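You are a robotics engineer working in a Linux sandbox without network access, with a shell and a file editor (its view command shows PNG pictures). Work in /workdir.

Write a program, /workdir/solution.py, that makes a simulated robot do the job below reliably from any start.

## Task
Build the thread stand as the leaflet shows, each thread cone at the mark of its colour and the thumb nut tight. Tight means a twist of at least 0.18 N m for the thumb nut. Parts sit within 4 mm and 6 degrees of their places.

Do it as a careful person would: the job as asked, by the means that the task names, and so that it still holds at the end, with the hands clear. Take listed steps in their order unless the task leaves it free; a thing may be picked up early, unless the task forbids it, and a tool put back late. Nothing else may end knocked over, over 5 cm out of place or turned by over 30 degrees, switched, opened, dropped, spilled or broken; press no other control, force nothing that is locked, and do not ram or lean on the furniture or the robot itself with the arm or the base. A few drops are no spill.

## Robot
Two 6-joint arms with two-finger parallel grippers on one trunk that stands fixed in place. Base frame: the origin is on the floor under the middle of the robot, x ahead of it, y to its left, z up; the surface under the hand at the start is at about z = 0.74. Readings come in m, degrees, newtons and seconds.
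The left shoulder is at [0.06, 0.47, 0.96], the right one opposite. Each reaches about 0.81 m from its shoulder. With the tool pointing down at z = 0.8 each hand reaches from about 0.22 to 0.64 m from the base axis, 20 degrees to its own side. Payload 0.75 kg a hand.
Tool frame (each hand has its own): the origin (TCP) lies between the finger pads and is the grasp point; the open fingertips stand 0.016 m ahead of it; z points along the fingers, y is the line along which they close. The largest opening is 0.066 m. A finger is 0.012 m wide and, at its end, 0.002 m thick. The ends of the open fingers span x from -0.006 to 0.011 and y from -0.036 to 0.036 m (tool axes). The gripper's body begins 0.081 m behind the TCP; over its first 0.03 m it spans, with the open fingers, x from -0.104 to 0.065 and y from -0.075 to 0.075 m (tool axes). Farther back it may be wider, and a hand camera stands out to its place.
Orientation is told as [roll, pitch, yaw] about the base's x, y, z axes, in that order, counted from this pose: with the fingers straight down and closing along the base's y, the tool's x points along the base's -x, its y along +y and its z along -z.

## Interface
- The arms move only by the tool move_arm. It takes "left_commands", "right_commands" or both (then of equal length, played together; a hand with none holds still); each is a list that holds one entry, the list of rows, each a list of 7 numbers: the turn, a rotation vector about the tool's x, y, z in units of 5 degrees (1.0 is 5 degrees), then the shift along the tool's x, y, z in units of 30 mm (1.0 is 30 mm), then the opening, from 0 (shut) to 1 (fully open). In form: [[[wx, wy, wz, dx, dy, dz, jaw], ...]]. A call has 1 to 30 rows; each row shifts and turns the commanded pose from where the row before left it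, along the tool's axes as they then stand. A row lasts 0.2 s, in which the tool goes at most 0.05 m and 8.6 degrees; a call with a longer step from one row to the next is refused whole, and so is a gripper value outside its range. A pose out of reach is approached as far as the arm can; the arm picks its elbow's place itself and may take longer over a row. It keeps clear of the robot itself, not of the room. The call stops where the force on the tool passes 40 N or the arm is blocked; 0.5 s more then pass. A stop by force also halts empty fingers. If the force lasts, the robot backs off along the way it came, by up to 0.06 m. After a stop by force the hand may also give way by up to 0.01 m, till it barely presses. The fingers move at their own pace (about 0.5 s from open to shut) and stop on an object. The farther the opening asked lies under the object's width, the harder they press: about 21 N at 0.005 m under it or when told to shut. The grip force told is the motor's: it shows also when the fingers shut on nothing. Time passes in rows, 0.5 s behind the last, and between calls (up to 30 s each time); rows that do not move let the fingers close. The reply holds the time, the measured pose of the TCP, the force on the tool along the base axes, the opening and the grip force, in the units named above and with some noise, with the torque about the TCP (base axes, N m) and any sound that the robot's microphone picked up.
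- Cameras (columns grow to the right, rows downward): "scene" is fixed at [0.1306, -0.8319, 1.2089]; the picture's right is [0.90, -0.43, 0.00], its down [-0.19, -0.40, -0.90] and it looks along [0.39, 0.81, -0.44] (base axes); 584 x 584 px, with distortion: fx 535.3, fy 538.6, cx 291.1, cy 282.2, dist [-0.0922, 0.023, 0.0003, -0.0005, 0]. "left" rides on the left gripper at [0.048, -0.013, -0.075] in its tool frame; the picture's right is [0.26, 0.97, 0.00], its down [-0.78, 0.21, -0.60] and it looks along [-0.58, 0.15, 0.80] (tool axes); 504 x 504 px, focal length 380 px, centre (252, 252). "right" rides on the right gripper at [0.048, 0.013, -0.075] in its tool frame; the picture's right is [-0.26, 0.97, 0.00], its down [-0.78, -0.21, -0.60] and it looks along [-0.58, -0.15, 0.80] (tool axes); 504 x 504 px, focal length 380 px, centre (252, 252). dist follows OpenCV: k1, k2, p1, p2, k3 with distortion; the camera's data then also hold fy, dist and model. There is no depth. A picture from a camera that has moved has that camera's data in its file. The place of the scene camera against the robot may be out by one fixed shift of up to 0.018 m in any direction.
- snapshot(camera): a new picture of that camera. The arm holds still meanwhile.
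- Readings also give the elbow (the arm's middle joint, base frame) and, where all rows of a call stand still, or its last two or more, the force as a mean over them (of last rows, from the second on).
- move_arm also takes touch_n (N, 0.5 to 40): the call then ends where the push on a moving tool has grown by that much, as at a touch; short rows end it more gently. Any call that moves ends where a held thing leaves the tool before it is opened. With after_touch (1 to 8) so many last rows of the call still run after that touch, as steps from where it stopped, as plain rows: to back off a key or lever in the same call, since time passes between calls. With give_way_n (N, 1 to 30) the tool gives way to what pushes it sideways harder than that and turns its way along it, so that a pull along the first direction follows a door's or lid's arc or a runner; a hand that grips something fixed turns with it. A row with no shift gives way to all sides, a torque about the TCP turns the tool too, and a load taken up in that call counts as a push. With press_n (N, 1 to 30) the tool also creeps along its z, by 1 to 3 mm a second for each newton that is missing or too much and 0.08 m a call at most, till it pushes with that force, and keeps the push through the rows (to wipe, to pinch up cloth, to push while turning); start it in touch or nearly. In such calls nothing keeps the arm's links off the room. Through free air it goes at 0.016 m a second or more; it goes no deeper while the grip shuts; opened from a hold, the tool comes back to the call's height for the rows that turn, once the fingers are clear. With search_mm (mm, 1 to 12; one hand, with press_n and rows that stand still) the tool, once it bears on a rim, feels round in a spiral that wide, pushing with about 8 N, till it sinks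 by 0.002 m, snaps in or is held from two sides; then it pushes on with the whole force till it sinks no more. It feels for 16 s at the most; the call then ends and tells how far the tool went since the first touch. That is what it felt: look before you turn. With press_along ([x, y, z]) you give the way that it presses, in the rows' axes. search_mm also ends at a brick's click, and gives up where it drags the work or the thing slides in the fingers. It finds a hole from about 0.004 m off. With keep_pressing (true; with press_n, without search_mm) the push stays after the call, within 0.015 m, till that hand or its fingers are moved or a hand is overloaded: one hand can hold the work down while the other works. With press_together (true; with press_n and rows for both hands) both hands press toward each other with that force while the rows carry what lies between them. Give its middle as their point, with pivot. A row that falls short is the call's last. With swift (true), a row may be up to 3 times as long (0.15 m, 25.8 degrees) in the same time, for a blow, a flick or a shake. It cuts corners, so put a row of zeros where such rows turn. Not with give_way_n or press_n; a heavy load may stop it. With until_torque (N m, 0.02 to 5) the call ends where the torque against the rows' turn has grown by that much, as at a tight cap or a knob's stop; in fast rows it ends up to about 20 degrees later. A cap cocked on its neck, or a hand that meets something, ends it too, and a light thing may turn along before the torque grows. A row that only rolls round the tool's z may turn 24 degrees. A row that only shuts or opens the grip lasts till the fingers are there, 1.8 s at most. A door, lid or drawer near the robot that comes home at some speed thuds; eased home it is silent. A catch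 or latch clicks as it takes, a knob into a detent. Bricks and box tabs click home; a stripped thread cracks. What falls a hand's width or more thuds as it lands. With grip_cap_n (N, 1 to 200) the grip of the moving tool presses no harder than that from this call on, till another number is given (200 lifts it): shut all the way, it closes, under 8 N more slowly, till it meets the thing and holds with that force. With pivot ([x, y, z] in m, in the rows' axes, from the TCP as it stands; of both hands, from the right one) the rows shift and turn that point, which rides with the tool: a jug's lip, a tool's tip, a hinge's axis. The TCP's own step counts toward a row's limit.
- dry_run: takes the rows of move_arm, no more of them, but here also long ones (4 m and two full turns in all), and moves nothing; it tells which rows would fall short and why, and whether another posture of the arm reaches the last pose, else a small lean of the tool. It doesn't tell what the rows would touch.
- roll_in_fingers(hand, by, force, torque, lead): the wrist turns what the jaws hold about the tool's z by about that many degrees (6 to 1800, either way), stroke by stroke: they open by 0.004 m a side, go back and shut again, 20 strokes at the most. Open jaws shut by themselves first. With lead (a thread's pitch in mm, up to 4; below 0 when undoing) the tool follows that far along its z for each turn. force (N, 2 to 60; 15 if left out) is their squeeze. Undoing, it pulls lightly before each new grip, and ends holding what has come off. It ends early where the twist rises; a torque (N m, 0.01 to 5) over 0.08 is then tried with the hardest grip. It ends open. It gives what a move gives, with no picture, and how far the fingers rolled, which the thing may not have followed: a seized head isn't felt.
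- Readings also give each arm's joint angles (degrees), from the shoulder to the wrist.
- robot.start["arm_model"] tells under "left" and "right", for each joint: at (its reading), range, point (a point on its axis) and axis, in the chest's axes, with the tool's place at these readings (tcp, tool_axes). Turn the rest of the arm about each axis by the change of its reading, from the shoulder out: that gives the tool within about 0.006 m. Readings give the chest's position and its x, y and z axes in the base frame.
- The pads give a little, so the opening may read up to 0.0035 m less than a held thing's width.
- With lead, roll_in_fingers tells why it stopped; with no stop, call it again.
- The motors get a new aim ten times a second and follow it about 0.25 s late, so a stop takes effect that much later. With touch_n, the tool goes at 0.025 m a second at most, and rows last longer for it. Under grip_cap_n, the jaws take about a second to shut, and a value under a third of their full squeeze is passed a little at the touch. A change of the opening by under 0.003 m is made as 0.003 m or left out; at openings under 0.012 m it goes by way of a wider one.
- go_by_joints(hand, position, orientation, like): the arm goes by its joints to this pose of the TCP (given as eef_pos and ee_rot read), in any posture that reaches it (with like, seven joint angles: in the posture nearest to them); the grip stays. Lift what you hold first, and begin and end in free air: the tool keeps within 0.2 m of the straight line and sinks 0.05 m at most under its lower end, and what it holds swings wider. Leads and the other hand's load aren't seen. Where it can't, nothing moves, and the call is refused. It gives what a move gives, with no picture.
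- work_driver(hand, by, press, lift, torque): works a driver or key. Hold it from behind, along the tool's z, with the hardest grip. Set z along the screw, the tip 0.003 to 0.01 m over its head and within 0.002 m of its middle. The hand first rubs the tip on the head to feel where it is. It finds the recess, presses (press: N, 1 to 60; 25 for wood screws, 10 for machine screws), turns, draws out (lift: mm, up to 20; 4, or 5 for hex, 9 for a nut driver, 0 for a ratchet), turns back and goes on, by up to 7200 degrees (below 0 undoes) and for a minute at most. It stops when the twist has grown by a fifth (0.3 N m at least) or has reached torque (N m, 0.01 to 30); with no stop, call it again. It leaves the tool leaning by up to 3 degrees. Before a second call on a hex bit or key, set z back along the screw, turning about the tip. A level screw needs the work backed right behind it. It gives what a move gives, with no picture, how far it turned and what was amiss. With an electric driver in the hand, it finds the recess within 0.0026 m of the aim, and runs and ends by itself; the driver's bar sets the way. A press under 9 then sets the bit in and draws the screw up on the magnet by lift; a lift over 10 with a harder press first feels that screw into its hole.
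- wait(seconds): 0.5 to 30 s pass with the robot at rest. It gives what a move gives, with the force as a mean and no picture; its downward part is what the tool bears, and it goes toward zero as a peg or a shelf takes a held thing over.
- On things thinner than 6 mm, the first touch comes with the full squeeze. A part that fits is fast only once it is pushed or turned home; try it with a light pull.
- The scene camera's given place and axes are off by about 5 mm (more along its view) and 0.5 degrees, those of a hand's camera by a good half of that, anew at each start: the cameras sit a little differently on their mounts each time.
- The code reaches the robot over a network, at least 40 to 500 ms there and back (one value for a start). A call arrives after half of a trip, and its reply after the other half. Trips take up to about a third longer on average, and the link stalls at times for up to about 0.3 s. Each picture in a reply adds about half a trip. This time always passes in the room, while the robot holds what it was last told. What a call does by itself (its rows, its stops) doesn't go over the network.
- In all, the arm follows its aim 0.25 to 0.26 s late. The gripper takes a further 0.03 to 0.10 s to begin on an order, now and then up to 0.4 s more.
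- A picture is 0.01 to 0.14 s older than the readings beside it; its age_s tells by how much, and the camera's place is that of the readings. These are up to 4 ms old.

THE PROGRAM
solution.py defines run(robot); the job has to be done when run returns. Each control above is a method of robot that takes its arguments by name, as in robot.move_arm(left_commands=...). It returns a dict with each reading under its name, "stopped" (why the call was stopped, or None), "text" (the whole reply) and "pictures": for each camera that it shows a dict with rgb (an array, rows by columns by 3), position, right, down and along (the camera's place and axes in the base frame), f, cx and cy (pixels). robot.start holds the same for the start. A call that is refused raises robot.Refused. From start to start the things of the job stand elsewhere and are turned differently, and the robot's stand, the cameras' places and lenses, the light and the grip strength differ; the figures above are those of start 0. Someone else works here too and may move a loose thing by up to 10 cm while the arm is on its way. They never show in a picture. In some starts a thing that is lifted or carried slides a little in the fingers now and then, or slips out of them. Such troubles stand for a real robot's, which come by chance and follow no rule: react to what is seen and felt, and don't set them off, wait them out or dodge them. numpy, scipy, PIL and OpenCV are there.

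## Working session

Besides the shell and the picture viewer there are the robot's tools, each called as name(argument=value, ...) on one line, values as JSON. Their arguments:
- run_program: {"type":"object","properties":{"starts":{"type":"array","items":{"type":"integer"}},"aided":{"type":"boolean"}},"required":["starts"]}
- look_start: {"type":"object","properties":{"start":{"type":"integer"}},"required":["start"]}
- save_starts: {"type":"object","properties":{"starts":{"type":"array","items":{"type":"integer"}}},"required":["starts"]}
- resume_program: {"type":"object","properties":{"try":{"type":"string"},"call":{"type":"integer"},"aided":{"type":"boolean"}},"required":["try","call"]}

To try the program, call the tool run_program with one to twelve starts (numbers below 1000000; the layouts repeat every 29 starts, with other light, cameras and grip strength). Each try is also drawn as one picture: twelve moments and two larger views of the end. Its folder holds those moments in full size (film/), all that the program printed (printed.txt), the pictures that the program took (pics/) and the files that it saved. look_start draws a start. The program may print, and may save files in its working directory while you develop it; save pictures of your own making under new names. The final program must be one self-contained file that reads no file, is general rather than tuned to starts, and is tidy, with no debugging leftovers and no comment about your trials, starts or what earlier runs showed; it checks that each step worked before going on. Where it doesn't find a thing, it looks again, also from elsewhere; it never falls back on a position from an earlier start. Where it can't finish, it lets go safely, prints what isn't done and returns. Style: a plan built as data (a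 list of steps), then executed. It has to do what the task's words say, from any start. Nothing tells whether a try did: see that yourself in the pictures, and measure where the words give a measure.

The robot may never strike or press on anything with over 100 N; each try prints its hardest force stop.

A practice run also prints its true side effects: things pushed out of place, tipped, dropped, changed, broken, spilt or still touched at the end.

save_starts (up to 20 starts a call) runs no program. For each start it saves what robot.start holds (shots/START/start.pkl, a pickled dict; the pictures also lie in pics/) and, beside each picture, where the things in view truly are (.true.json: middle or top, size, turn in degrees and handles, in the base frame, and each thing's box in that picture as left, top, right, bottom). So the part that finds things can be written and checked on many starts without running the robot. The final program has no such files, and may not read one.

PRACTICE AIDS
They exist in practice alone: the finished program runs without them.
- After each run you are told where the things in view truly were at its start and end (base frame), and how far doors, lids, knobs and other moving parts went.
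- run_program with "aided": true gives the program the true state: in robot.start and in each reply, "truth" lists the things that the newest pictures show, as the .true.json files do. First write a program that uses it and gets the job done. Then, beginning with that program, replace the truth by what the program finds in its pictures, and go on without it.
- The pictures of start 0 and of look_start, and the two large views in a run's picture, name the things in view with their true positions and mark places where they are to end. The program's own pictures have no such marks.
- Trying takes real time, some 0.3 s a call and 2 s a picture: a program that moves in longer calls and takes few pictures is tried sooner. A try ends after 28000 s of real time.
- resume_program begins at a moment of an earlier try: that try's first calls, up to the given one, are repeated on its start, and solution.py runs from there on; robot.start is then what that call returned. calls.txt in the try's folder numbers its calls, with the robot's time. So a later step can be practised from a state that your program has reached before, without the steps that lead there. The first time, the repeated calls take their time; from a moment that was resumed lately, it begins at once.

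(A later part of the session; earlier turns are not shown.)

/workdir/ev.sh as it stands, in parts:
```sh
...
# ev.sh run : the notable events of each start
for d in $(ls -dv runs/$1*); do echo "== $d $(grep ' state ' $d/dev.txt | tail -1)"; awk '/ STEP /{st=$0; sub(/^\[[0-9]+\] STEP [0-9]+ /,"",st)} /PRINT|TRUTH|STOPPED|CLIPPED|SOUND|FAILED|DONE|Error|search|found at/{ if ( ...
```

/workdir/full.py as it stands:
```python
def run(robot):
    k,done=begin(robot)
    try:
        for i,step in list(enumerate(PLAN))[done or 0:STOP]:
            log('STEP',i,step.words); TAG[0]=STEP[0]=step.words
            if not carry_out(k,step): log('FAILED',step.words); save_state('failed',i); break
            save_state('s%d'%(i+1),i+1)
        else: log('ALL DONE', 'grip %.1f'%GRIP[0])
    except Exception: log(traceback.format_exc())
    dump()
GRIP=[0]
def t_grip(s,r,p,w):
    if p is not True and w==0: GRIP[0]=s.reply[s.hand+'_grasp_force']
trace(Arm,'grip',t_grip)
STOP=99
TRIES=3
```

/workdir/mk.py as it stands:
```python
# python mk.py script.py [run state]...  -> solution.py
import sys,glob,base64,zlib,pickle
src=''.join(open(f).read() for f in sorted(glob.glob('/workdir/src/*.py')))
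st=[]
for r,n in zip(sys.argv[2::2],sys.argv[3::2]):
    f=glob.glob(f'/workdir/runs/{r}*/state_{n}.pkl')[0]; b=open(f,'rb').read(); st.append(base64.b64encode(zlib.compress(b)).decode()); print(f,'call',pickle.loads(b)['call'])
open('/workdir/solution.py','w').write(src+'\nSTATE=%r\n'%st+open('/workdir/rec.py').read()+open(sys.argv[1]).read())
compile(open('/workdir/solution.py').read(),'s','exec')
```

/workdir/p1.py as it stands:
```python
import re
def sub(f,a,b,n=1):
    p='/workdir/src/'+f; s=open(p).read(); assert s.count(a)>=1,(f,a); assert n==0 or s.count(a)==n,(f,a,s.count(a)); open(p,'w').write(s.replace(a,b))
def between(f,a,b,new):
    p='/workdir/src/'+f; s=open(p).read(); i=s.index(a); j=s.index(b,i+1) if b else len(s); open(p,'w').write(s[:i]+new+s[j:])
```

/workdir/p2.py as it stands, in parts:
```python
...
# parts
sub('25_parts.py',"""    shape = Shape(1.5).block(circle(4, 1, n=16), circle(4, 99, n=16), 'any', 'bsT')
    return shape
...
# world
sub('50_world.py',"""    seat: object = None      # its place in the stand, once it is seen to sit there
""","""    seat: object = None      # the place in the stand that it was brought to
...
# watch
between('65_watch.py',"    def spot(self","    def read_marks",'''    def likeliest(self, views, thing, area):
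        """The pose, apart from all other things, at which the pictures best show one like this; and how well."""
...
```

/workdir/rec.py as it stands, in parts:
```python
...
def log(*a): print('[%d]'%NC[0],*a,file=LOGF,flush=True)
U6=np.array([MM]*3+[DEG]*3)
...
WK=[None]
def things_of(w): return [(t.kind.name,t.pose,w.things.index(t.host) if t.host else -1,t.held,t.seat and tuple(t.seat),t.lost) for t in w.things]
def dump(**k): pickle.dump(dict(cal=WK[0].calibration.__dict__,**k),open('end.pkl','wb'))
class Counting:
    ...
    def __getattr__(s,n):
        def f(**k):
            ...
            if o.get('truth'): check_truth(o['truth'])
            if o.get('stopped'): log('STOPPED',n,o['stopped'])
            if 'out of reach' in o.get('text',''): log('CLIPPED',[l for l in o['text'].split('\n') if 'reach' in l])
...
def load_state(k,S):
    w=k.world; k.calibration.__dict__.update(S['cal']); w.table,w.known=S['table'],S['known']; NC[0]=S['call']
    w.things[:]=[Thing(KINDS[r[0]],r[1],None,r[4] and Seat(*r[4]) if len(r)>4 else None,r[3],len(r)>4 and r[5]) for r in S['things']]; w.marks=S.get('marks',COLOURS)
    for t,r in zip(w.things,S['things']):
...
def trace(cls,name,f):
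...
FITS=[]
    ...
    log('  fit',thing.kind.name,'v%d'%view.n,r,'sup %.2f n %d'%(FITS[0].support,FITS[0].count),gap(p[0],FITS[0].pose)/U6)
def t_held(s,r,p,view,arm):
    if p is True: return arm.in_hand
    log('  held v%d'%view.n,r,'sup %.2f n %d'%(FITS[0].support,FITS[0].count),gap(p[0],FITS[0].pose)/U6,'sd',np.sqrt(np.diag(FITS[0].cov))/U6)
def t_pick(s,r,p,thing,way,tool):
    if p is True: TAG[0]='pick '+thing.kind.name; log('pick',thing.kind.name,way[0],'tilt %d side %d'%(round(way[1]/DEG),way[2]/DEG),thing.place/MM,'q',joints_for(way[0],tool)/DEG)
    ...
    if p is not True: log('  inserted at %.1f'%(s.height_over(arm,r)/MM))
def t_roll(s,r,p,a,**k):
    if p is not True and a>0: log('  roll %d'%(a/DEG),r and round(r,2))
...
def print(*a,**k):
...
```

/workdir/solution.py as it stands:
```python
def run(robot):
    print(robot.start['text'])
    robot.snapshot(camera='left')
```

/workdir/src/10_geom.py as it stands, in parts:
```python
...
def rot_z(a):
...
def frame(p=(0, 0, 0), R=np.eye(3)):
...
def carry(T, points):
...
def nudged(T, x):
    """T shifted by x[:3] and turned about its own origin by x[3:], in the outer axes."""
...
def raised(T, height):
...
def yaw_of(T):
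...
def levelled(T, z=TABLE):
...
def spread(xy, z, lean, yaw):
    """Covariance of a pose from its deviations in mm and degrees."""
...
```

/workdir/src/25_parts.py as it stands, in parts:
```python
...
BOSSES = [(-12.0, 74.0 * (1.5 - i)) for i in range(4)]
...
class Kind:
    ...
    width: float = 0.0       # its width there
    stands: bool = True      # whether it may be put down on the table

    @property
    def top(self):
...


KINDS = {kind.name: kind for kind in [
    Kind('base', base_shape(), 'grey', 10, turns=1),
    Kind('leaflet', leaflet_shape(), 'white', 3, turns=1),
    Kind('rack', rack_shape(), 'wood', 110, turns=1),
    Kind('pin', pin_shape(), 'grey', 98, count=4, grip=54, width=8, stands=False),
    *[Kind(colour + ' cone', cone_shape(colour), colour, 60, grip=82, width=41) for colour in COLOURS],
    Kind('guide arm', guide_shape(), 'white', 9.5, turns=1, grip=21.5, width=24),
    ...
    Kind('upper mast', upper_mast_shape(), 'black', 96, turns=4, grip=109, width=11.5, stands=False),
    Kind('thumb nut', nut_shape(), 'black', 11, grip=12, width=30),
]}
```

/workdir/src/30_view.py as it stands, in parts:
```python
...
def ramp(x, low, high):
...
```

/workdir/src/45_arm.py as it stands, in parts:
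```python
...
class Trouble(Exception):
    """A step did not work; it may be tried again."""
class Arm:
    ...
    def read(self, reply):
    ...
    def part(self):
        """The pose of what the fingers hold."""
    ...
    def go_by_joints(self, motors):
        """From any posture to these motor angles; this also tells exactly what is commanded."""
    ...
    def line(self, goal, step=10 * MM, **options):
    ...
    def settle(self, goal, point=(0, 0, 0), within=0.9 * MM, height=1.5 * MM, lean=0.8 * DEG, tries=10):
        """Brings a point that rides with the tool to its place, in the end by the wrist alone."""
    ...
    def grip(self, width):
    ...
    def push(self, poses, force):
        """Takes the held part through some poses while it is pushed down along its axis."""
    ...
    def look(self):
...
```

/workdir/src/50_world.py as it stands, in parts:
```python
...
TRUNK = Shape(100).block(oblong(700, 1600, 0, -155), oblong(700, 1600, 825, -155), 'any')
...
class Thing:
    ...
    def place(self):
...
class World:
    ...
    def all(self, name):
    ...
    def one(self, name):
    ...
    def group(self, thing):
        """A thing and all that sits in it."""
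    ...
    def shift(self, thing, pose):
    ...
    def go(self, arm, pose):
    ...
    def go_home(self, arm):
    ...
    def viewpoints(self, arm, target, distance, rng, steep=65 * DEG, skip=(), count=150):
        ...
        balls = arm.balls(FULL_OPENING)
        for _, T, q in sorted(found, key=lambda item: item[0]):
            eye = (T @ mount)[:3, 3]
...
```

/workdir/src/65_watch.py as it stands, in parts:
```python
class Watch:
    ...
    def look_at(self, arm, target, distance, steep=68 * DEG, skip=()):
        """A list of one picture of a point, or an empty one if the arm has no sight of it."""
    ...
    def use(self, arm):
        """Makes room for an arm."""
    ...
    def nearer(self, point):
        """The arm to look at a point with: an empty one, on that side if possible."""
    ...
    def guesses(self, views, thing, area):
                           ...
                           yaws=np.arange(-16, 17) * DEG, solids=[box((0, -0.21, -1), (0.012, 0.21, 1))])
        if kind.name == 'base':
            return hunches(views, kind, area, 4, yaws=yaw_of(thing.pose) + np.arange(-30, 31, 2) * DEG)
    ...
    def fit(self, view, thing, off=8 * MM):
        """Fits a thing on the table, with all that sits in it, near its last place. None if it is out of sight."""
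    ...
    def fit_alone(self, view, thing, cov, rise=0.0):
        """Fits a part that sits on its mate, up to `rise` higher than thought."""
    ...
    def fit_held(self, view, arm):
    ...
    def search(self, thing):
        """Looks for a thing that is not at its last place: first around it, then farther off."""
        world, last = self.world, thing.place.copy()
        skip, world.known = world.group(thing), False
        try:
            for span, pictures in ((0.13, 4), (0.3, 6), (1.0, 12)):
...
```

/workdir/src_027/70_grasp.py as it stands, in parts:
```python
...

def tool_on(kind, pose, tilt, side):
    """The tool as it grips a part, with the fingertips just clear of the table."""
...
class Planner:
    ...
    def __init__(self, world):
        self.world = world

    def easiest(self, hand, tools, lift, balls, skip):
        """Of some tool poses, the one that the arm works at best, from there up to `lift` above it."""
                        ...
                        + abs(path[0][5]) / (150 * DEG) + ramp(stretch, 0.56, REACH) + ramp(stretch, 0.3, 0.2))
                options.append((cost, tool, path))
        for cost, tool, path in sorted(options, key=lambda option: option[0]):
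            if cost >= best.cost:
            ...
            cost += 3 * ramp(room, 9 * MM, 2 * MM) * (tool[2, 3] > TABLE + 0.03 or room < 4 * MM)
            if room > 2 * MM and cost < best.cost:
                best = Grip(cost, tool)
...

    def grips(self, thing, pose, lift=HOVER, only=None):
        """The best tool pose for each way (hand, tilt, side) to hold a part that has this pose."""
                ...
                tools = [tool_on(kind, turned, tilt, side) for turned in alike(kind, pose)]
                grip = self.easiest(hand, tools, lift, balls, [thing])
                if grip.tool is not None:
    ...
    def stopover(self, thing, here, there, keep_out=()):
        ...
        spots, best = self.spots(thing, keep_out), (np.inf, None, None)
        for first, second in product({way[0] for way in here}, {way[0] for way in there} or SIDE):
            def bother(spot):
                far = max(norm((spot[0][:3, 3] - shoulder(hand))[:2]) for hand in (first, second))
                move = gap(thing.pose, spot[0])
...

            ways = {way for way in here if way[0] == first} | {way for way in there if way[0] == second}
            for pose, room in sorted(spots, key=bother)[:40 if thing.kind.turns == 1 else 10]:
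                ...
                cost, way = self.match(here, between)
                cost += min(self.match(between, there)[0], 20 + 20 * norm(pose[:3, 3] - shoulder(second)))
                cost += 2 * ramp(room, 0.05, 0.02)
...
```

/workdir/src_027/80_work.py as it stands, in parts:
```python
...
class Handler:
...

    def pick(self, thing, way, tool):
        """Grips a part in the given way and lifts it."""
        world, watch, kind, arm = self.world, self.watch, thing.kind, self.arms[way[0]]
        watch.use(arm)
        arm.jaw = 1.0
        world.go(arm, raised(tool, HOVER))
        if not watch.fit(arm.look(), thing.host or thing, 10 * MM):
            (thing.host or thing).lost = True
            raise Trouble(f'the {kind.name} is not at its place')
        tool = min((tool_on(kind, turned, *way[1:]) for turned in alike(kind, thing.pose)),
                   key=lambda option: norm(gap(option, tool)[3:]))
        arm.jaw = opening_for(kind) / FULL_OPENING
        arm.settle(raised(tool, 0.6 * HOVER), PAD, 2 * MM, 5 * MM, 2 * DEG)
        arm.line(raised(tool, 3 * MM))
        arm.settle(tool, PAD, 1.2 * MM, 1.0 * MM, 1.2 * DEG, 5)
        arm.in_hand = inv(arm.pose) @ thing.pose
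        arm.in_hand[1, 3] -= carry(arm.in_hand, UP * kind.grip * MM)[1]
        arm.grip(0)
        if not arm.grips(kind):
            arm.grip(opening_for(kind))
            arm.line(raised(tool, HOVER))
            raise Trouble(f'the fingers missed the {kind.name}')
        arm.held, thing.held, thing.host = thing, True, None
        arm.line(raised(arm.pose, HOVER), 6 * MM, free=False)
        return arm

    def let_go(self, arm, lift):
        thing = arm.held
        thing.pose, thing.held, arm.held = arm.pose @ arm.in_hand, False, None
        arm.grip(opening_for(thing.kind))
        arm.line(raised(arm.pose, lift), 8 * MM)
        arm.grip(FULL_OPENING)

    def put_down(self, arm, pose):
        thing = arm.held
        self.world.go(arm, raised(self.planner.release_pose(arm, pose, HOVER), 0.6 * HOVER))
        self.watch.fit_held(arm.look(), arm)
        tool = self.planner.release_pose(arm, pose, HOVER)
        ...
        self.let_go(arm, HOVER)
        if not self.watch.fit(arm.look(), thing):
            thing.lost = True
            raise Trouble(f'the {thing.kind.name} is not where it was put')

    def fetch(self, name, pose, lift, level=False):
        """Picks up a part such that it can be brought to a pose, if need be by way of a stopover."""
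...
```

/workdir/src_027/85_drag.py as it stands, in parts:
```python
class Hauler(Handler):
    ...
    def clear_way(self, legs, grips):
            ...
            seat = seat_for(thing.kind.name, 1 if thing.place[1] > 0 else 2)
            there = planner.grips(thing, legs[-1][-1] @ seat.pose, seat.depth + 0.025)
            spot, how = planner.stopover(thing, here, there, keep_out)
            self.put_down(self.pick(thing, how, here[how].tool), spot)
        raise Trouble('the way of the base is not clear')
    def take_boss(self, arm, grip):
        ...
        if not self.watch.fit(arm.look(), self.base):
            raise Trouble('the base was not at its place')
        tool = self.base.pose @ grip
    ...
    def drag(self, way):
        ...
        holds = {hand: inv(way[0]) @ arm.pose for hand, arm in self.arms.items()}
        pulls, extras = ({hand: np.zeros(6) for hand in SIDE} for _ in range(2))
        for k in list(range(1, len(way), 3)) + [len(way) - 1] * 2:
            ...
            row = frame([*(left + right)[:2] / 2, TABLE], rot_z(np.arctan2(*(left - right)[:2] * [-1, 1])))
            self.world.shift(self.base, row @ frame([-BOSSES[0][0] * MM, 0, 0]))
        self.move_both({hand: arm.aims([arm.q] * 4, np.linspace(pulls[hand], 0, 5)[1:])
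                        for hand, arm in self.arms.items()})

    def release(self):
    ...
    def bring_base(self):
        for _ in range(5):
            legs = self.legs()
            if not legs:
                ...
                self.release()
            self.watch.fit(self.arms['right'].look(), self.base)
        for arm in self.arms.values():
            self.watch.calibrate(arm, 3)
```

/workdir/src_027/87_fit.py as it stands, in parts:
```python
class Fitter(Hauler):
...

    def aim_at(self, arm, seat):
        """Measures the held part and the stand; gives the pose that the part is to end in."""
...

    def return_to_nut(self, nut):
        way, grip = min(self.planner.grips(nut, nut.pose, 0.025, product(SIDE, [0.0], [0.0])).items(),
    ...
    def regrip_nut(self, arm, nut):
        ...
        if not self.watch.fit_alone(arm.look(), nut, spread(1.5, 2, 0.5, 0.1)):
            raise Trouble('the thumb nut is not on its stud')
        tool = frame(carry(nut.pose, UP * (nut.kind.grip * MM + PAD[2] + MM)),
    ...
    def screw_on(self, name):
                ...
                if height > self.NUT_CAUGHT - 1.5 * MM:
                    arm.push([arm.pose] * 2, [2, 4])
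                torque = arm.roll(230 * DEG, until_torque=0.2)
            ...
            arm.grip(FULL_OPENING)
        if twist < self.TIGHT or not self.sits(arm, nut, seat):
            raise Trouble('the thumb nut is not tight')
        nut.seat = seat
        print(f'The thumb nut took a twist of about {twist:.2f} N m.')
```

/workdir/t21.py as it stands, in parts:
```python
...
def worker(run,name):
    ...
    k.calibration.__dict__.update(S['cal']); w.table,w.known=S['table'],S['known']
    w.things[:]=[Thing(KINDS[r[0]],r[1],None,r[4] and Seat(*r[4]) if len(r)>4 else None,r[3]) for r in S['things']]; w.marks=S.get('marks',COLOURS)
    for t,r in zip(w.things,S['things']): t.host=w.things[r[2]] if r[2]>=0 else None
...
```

View /workdir/v/a.png

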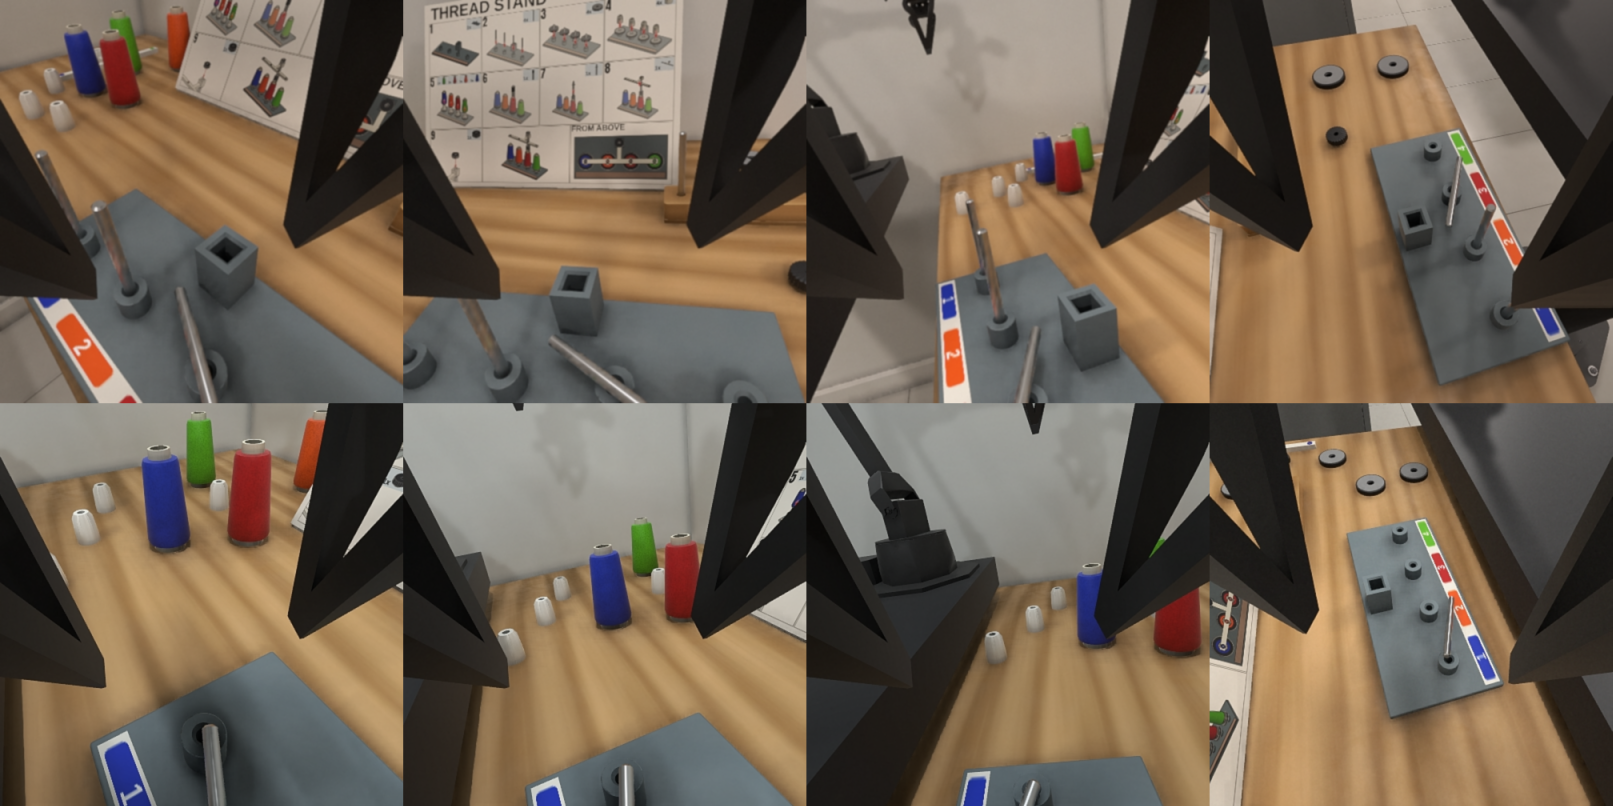

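```bash
cd /workdir; cat > p3.py <<'E'
from p1 import *
# planner
sub('70_grasp.py','''def tool_on(''','''def hover_for(kind):
    """How far over its grip the tool stands well clear of a part."""
    return max(HOVER, kind.top - kind.grip * MM + 0.035)


def tool_on(''')
sub('70_grasp.py',"""        self.world = world

    def easiest""","""        self.world, self.failed = world, []       # tool poses at which the last tries went wrong

    def easiest""")
sub('70_grasp.py',"""                options.append((cost, tool, path))
""","""                cost += 3 * sum(norm(gap(tool, other) * [1, 1, 1, 0.1, 0.1, 0.1]) < 0.04 for other in self.failed)
                options.append((cost, tool, path))
""")
sub('70_grasp.py',"""            if room > 2 * MM and cost""","""            cost += 4 * ramp(clearance(arm_balls(hand, path[0], balls), TRUNK.solids).min(), 0.03, 0.012)
            if room > 2 * MM and cost""")
sub('70_grasp.py',"def grips(self, thing, pose, lift=HOVER, only=None):","def grips(self, thing, pose, lift=None, only=None):")
sub('70_grasp.py',"grip = self.easiest(hand, tools, lift, balls, [thing])","grip = self.easiest(hand, tools, lift or hover_for(kind), balls, [thing])")
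sub('70_grasp.py',"for first, second in product(","for giver, taker in product(")
sub('70_grasp.py',"for hand in (first, second))","for hand in (giver, taker))")
sub('70_grasp.py',"way[0] == first}","way[0] == giver}")
sub('70_grasp.py',"way[0] == second}","way[0] == taker}")
sub('70_grasp.py',"shoulder(second)","shoulder(taker)")
sub('70_grasp.py',"sorted(options, key=lambda option: option[0])","sorted(options, key=first)")
sub('50_world.py',"sorted(found, key=lambda item: item[0])","sorted(found, key=first)")
# handler
between('80_work.py',"    def pick(self","    def put_down",'''    def pick(self, thing, way, tool):
        """Grips a part in the given way and lifts it."""
        world, watch, kind, arm = self.world, self.watch, thing.kind, self.arms[way[0]]
        hover, seated = hover_for(kind), thing.host is self.base
        watch.use(arm)
        arm.jaw = 1.0
        self.planner.failed.append(tool)
        world.go(arm, raised(tool, hover))
        if not watch.fit(arm.look(), thing.host or thing, 10 * MM):
            (thing.host or thing).lost = True
            raise Trouble(f'the {kind.name} is not at its place')
        tool = min((tool_on(kind, turned, *way[1:]) for turned in alike(kind, thing.pose)),
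                   key=lambda option: norm(gap(option, tool)[3:]))
        arm.jaw = opening_for(kind) / FULL_OPENING
        arm.settle(raised(tool, hover - 0.02), PAD, 2 * MM, 5 * MM, 2 * DEG)
        arm.line(raised(tool, 3 * MM))
        arm.settle(tool, PAD, 1.2 * MM, 1.0 * MM, 1.2 * DEG, 5)
        arm.in_hand = inv(arm.pose) @ thing.pose
        arm.in_hand[1, 3] -= carry(arm.in_hand, UP * kind.grip * MM)[1]
        arm.grip(0)
        if not arm.grips(kind):
            arm.grip(opening_for(kind))
            arm.line(raised(tool, hover))
            (thing.host or thing).lost = True
            raise Trouble(f'the fingers missed the {kind.name}')
        arm.held, thing.held, thing.host, self.planner.failed = thing, True, None, []
        arm.line(raised(arm.pose, thing.seat.depth + 0.015 if seated else HOVER), 6 * MM, free=False)
        return arm

    def let_go(self, arm, lift):
        thing = arm.held
        thing.pose, thing.held, thing.lost, arm.held = arm.part, False, True, None
        arm.grip(opening_for(thing.kind))
        arm.line(raised(arm.pose, lift), 8 * MM)
        arm.grip(FULL_OPENING)

''')
sub('80_work.py',"""        if not self.watch.fit(arm.look(), thing):
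            thing.lost = True
            raise""","""        thing.lost = not self.watch.fit(arm.look(), thing)
        if thing.lost:
            raise""")
between('80_work.py',"    def fetch(self",None,'''    def grips_at_seat(self, thing, seat, base):
        """The ways to hold a part at its seat; the more upright ones alone, if there are any."""
        lift = max(hover_for(thing.kind), seat.depth + 0.02)
        grips = self.planner.grips(thing, base @ seat.pose, lift)
        return {way: grip for way, grip in grips.items() if way[1] <= thing.kind.tilt * DEG} or grips

    def fetch(self, things, seat):
        """Picks up one of some like parts such that it can be brought to a seat, if need be by way of a stopover."""
        planner, kind = self.planner, things[0].kind
        for arm in self.arms.values():
            if arm.held in things:
                return arm
        for _ in range(4):
            there = self.grips_at_seat(things[0], seat, self.base.pose)
            options = [(thing, planner.grips(thing, thing.pose)) for thing in things]
            thing, here = min(options, key=lambda option: (planner.match(option[1], there)[0], -len(option[1])))
            cost, way = planner.match(here, there)
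            if way and (cost < 8 or not kind.stands):
                return self.pick(thing, way, here[way].tool)
            if not (here and there and kind.stands):
                break
            spot, way = planner.stopover(thing, here, there)
            self.put_down(self.pick(thing, way, here[way].tool), spot)
        raise Trouble(f'the {kind.name} cannot be reached')

    def check_seat(self, thing, views=()):
        """Looks whether a part is on its mate, and whether it sits at its place there."""
        watch, seat, last, views = self.watch, thing.seat, thing.pose, list(views)
        for steep in (None, 50 * DEG, 30 * DEG, 60 * DEG):
            if steep:
                top = carry(self.base.pose @ seat.pose, UP * thing.kind.top * 0.7)
                views = watch.look_at(watch.nearer(top), top, 0.17, steep, [thing])
            for view in views:
                thing.host = None
                if watch.fit(view, self.base, 4 * MM) is False:
                    continue
                thing.pose = self.base.pose @ seat.pose
                if watch.fit_alone(view, thing, spread(0.4, 2, 0.8, 1.5), seat.depth - 3 * MM):
                    last, thing.lost = thing.pose, False
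                    off = gap(self.base.pose @ seat.pose, thing.pose)
                    thing.fitted = bool(norm(off[:2]) < 4 * MM and abs(off[2]) < 3.2 * MM)
                thing.pose, thing.host = last, None if thing.lost else self.base
                if thing.fitted:
                    return

    def recover(self):
        """After trouble: finds out what the hands still hold, and looks for what has gone astray."""
        for arm in self.arms.values():
            if arm.held:
                arm.grip(0)
                if not arm.grips(arm.held.kind):
                    self.let_go(arm, 0.02)
            if arm.adrift:
                self.world.go_home(arm)
                arm.go_by_joints(arm.aim)
        for thing in self.world.things:
            if thing.lost and thing.seat and norm((thing.pose - self.base.pose @ thing.seat.pose)[:2, 3]) < 0.015:
                self.check_seat(thing)
            if thing.lost:
                self.watch.search(thing)
''')
sub('25_parts.py',"""    stands: bool = True      # whether it may be put down on the table
""","""    stands: bool = True      # whether it may be put down on the table
    tilt: float = 42.0       # how far the hand should lean at most while it fits the part
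""")
sub('25_parts.py',"grip=82, width=41)","grip=82, width=41, tilt=20)")
sub('25_parts.py',"grip=12, width=30)","grip=12, width=30, tilt=0)")
sub('65_watch.py',"""        if kind.name == 'base':""","""        if not kind.stands:
            return []
        if kind.name == 'base':""")
sub('65_watch.py',"""        world, last = self.world, thing.place.copy()
        skip, world.known = world.group(thing), False
""","""        world, last = self.world, np.r_[thing.place[:2], TABLE]
        world.shift(thing, levelled(thing.pose))
        skip, world.known = world.group(thing), False
""")
# drag
sub('85_drag.py',"""            there = planner.grips(thing, legs[-1][-1] @ seat.pose, seat.depth + 0.025)
            spot, how = planner.stopover(thing, here, there, keep_out)
""","""            spot, how = planner.stopover(thing, here, self.grips_at_seat(thing, seat, legs[-1][-1]), keep_out)
""")
sub('85_drag.py',"""            raise Trouble('the base was not at its place')""","""            self.base.lost = True
            raise Trouble('the base is not at its place')""")
sub('85_drag.py',"""        pulls, extras =""","""        widths = np.array([arm.width for arm in self.arms.values()])
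        pulls, extras =""")
sub('85_drag.py',"""frame([-BOSSES[0][0] * MM, 0, 0]))
""","""frame([-BOSSES[0][0] * MM, 0, 0]))
            if abs(widths - [arm.width for arm in self.arms.values()]).max() > 1.2 * MM:
                break
""")
sub('85_drag.py',"""            self.watch.fit(self.arms['right'].look(), self.base)
""","""            if not self.watch.fit(self.arms['right'].look(), self.base, 15 * MM):
                self.watch.search(self.base)
""")
sub('85_drag.py',"for _ in range(5):\n            legs","for _ in range(8):\n            legs")
# fitter
between('87_fit.py',"    def aim_at(self","    def return_to_nut",'''    def measure(self, arm):
        """Measures the held part and the stand in one picture."""
        view = arm.look()
        self.watch.fit_held(view, arm)
        if self.watch.fit(view, self.base, 4 * MM) is False and not self.watch.fit(view, self.base, 20 * MM):
            self.base.lost = True
            raise Trouble('the base is not at its place')

    def end_pose(self, arm, seat):
        """The pose that the held part is to end in."""
        pose = self.base.pose @ seat.pose
        if seat.mate:
            mate = self.world.one(seat.mate)
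            lean = carry(mate.pose, UP * (seat.entry - mate.seat.z) * MM)
            pose = frame([*lean[:2], pose[2, 3]], rot_z(yaw_of(mate.pose)))
        return self.planner.release_pose(arm, pose, seat.depth + 0.01) @ arm.in_hand

    def waiting_pose(self, arm, seat):
        """The tool's pose over a seat. A pin waits to one side, where its tip shows against the plain base."""
        tool = raised(self.end_pose(arm, seat), seat.depth + 0.015) @ inv(arm.in_hand)
        if arm.held.kind.name == 'pin':
            eye, tip = (tool @ camera_mount(arm.hand))[:3, 3], (tool @ arm.in_hand)[:3, 3]
            behind = eye + (tip - eye) * (eye[2] - TABLE - 0.012) / (eye[2] - tip[2])
            plain = carry(self.base.pose, np.array([[seat.x + 5, seat.y + y, 12] for y in (-32, 32)]) * MM)
            tool[:3, 3] += min(plain - behind, key=norm)
        return tool

    def height_over(self, arm, pose):
        return arm.part[2, 3] - pose[2, 3]

    def wiggle(self, arm, pose):
        """Pushes the held part down while its foot circles and it twists a little."""
        here = raised(pose, self.height_over(arm, pose) - MM)
        twist = (3 if arm.held.kind.turns else 10) * DEG
        poses = [nudged(here, np.r_[r * np.cos(a), r * np.sin(a), 0, 0, 0, r / (1.5 * MM) * twist * np.sin(1.5 * a)])
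                 for a, r in zip(np.arange(16) * np.pi / 3, np.r_[0, 0, [1.5 * MM] * 12, 0, 0])]
        arm.push(poses, self.PUSH * np.r_[0.4, 0.7, [1] * 13, 0.5])

    def sink(self, arm, pose, start, end):
        """Lowers the held part from one height over its end pose to another, unless it is blocked."""
        entered = max(start - 0.009, end)
        for height in np.linspace(entered, end, int(np.ceil((entered - end) / 0.016)) + 1):
            arm.push([raised(pose, h) for h in np.linspace(start, height, int((start - height) / 0.003) + 2)[1:]], 2)
            for _ in range(2):
                if self.height_over(arm, pose) > height + 3 * MM:
                    self.wiggle(arm, pose)
            start = self.height_over(arm, pose)
            if start > height + 3 * MM:
                break
            start = max(start, height)

    def try_entry(self, arm, seat, pose, end):
        """Lowers the held part onto its mate; tells whether it is then seen to be nearly down."""
        arm.settle(raised(pose, seat.depth + 4 * MM) @ inv(arm.in_hand), arm.in_hand[:3, 3], tries=7)
        self.sink(arm, pose, seat.depth + 4 * MM, end)
        for again in (True, False):
            felt = self.height_over(arm, pose)
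            self.watch.fit_held(arm.look(), arm)
            height = self.height_over(arm, pose)
            if norm(gap(pose, arm.part)[:2]) > 7 * MM or arm.part[2, 2] < np.cos(9 * DEG):
                return False
            if height < end + 4 * MM:
                return True
            if again and felt + 2 * MM < height < seat.depth - 3 * MM:
                self.sink(arm, pose, height, end)
            else:
                return False

    def insert(self, arm, seat, end=0.0):
        """Brings the held part into or onto its mate, down to `end` above its seat."""
        clear = seat.depth + 0.015
        for hop in self.HOPS:
            self.world.go(arm, self.waiting_pose(arm, seat))
            self.measure(arm)
            pose = nudged(self.end_pose(arm, seat), np.r_[np.array(hop) * MM, 0, 0, 0, 0])
            if norm(gap(pose, arm.part)[:2]) > 5 * MM:
                arm.line(raised(pose, clear - 3 * MM) @ inv(arm.in_hand), 8 * MM)
            arm.held.seat = seat
            try:
                if self.try_entry(arm, seat, pose, end):
                    return pose
            except Trouble:
                if arm.grips(arm.held.kind):
                    arm.line(raised(arm.pose, max(0, clear - self.height_over(arm, pose))), 4 * MM, free=False)
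                raise
            arm.line(raised(arm.pose, clear - self.height_over(arm, pose)), 4 * MM, free=False)
        raise Trouble(f'the {arm.held.kind.name} does not go in')

    def mount(self, name, boss=0):
        if name == 'cone':
            name = self.world.marks[boss] + ' cone'
        seat, things = seat_for(name, boss), self.world.all(name)
        things = [thing for thing in things if thing.seat == seat] or [thing for thing in things if not thing.seat]
        if things[0].fitted:
            return
        arm = self.fetch(things, seat)
        thing, pose = arm.held, self.insert(arm, seat)
        arm.push([pose] * 9, self.PUSH * np.array([0.2, 0.4, 0.6, 0.8, 1, 1, 0.6, 0.3, 0]))
        self.let_go(arm, max(hover_for(thing.kind), seat.depth + 0.015))
        self.check_seat(thing, [arm.look()])
        if not thing.fitted:
            raise Trouble(f'the {name} does not sit at its place')

    def start_nut(self, nut, seat):
        """Sets the nut on the end of its stud, and keeps the hand there."""
        arm = self.fetch([nut], seat)
        pose = self.insert(arm, seat, self.NUT_CAUGHT)
        self.wiggle(arm, pose)
        nut.pose, nut.held, nut.host, arm.held = raised(pose, self.height_over(arm, pose)), False, self.base, None
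        return arm

''')
sub('87_fit.py',"arm.push([arm.pose] * 2, [2, 4])","arm.push([arm.part] * 2, [2, 4])")
sub('87_fit.py',"""        if twist < self.TIGHT or not self.sits(arm, nut, seat):
            raise Trouble('the thumb nut is not tight')
        nut.seat = seat
""","""        self.check_seat(nut, [arm.look()])
        if twist < self.TIGHT or not nut.fitted:
            raise Trouble('the thumb nut is not tight')
""")
sub('87_fit.py',"""            raise Trouble('the thumb nut is not on its stud')""","""            nut.lost, nut.host = True, None
            raise Trouble('the thumb nut is not on its stud')""")
E
python p3.py; python - <<'E'
s=open('/workdir/rec.py').read()
s=s.replace("t.seat and tuple(t.seat),t.lost)","t.seat and tuple(t.seat),t.lost,t.fitted)")
s=s.replace("r[3],len(r)>4 and r[5])","r[3],len(r)>4 and r[5],r[6] if len(r)>6 else bool(r[4]))")
s=s.replace("log('STOPPED',n,o['stopped'])","log('STOPPED',n,o['stopped'],*[a.calibration.tool(h,joints_for(h,read_pose(o,h)))[:3,3]/MM for h,a in WK[0].arms.items() if h+'_commands' in k])")
s=s.replace("""def t_held(s,r,p,view,arm):
    if p is True: return arm.in_hand
    log('  held v%d'%view.n,r,'sup %.2f n %d'%(FITS[0].support,FITS[0].count),gap(p[0],FITS[0].pose)/U6,'sd',np.sqrt(np.diag(FITS[0].cov))/U6)
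""","""def t_loose(s,r,p,*a):
    if p is not True: FITS[:]=[r]
trace(Watch,'fit_loose',t_loose)
def t_held(s,r,p,view,arm):
    if p is True: return arm.in_hand
    P=carry(inv(p[0]),PAD); d=(carry(FITS[0].pose,P)-PAD)/MM; a=gap(p[0],FITS[0].pose)[3:]/DEG
    log('  held v%d'%view.n,r,'sup %.2f n %d'%(FITS[0].support,FITS[0].count),d,a,'SLID '+arm.held.kind.name if r and (norm(d)>4 or norm(a)>4) else '')
""")
s=s.replace("""def t_roll(""","""def t_entry(s,r,p,arm,seat,pose,end):
    if p is not True and not r: log('  NO ENTRY',arm.held.kind.name,gap(pose,arm.part)/U6)
trace(Fitter,'try_entry',t_entry)
def t_push(s,r,p,poses,force):
    if p is not True and np.ndim(force)==0: log('  sink short',gap(s.part,poses[-1])/U6)
trace(Arm,'push',t_push)
def t_like(s,r,p,views,thing,area):
    if p is not True and r[0]<.72 and r[0]>.4: log('  likeliest',thing.kind.name,'%.2f'%r[0],r[1][:3,3]/MM)
trace(Watch,'likeliest',t_like)
def t_roll(""")
open('/workdir/rec.py','w').write(s)
s=open('/workdir/ev.sh').read().replace('PRINT|TRUTH','PRINT|SLID|NO ENTRY|TRUTH').replace('torque grew|trouble in','torque grew|trouble in|TRUTH base')
open('/workdir/ev.sh','w').write(s)
s=open('/workdir/t21.py').read().replace("else None,r[3]) for r","else None,r[3],False,r[6] if len(r)>6 else bool(r[4])) for r")
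open('/workdir/t21.py','w').write(s)
E
cat > t30.py <<'E'
from t21 import *
np.set_printoptions(precision=1)
for s in (1,3,4,5,6,7,10):
    k=worker('027_start%d'%s,'s2'); w=k.world; out=[]
    for g in (83,60,54):
        KINDS['pin'].grip=g; pins=w.all('pin'); P=[p.pose for p in pins]; H=[p.host for p in pins]; o=[]
        for boss in range(4):
            things=[p for p in pins if not p.seat]; seat=seat_for('pin',boss); there=k.grips_at_seat(things[0],seat,k.base.pose)
            c,way,t=min(((*k.planner.match(k.planner.grips(t,t.pose),there),t) for t in things),key=first)
            o.append('%.1f%s%d'%(c,way[0][0],round(way[1]/DEG)) if way else 'NONE'); t.seat=seat; t.pose=k.base.pose@seat.pose
        for p,q in zip(pins,P): p.pose,p.seat=q,None
        out.append(' '.join(o))
    print(s,' | '.join(out))
E
python t30.py
```

```text
1 1.5r10 0.2r0 0.0r0 0.4r0 | 1.8r10 0.3r0 0.4r0 1.2r0 | 1.8r10 0.3r0 0.5r0 1.8r10
3 1.5r10 0.2r0 0.2r0 0.3r0 | 1.8r10 0.3r0 0.3r0 1.3r0 | 1.8r10 0.3r0 0.4r0 1.8r10
4 1.5r10 0.2r0 0.0r0 0.4r0 | 1.7r10 0.3r0 0.3r0 1.2r0 | 1.7r10 0.3r0 0.4r0 1.8r10
5 1.2r10 0.2r0 0.4r0 0.7r10 | 1.4r10 0.3r0 0.8r10 1.2r0 | 1.4r10 0.4r0 0.8r10 1.7r10
6 1.5r10 0.2r0 0.0r0 0.4r0 | 1.8r10 0.3r0 0.4r0 1.2r0 | 1.8r10 0.3r0 0.5r0 1.8r10
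7 1.6r10 0.2r0 0.0r0 0.4r0 | 1.8r10 0.3r0 0.4r0 1.2r0 | 1.8r10 0.3r0 0.5r0 1.8r10
10 1.5r10 0.2r0 0.0r0 0.4r0 | 1.8r10 0.3r0 0.4r0 1.2r0 | 1.8r10 0.3r0 0.5r0 1.8r10
```

```bash
cd /workdir; python mk.py full.py; python -m pyflakes solution.py 2>&1 | head
```

```text
python3.13: No module named pyflakes
```

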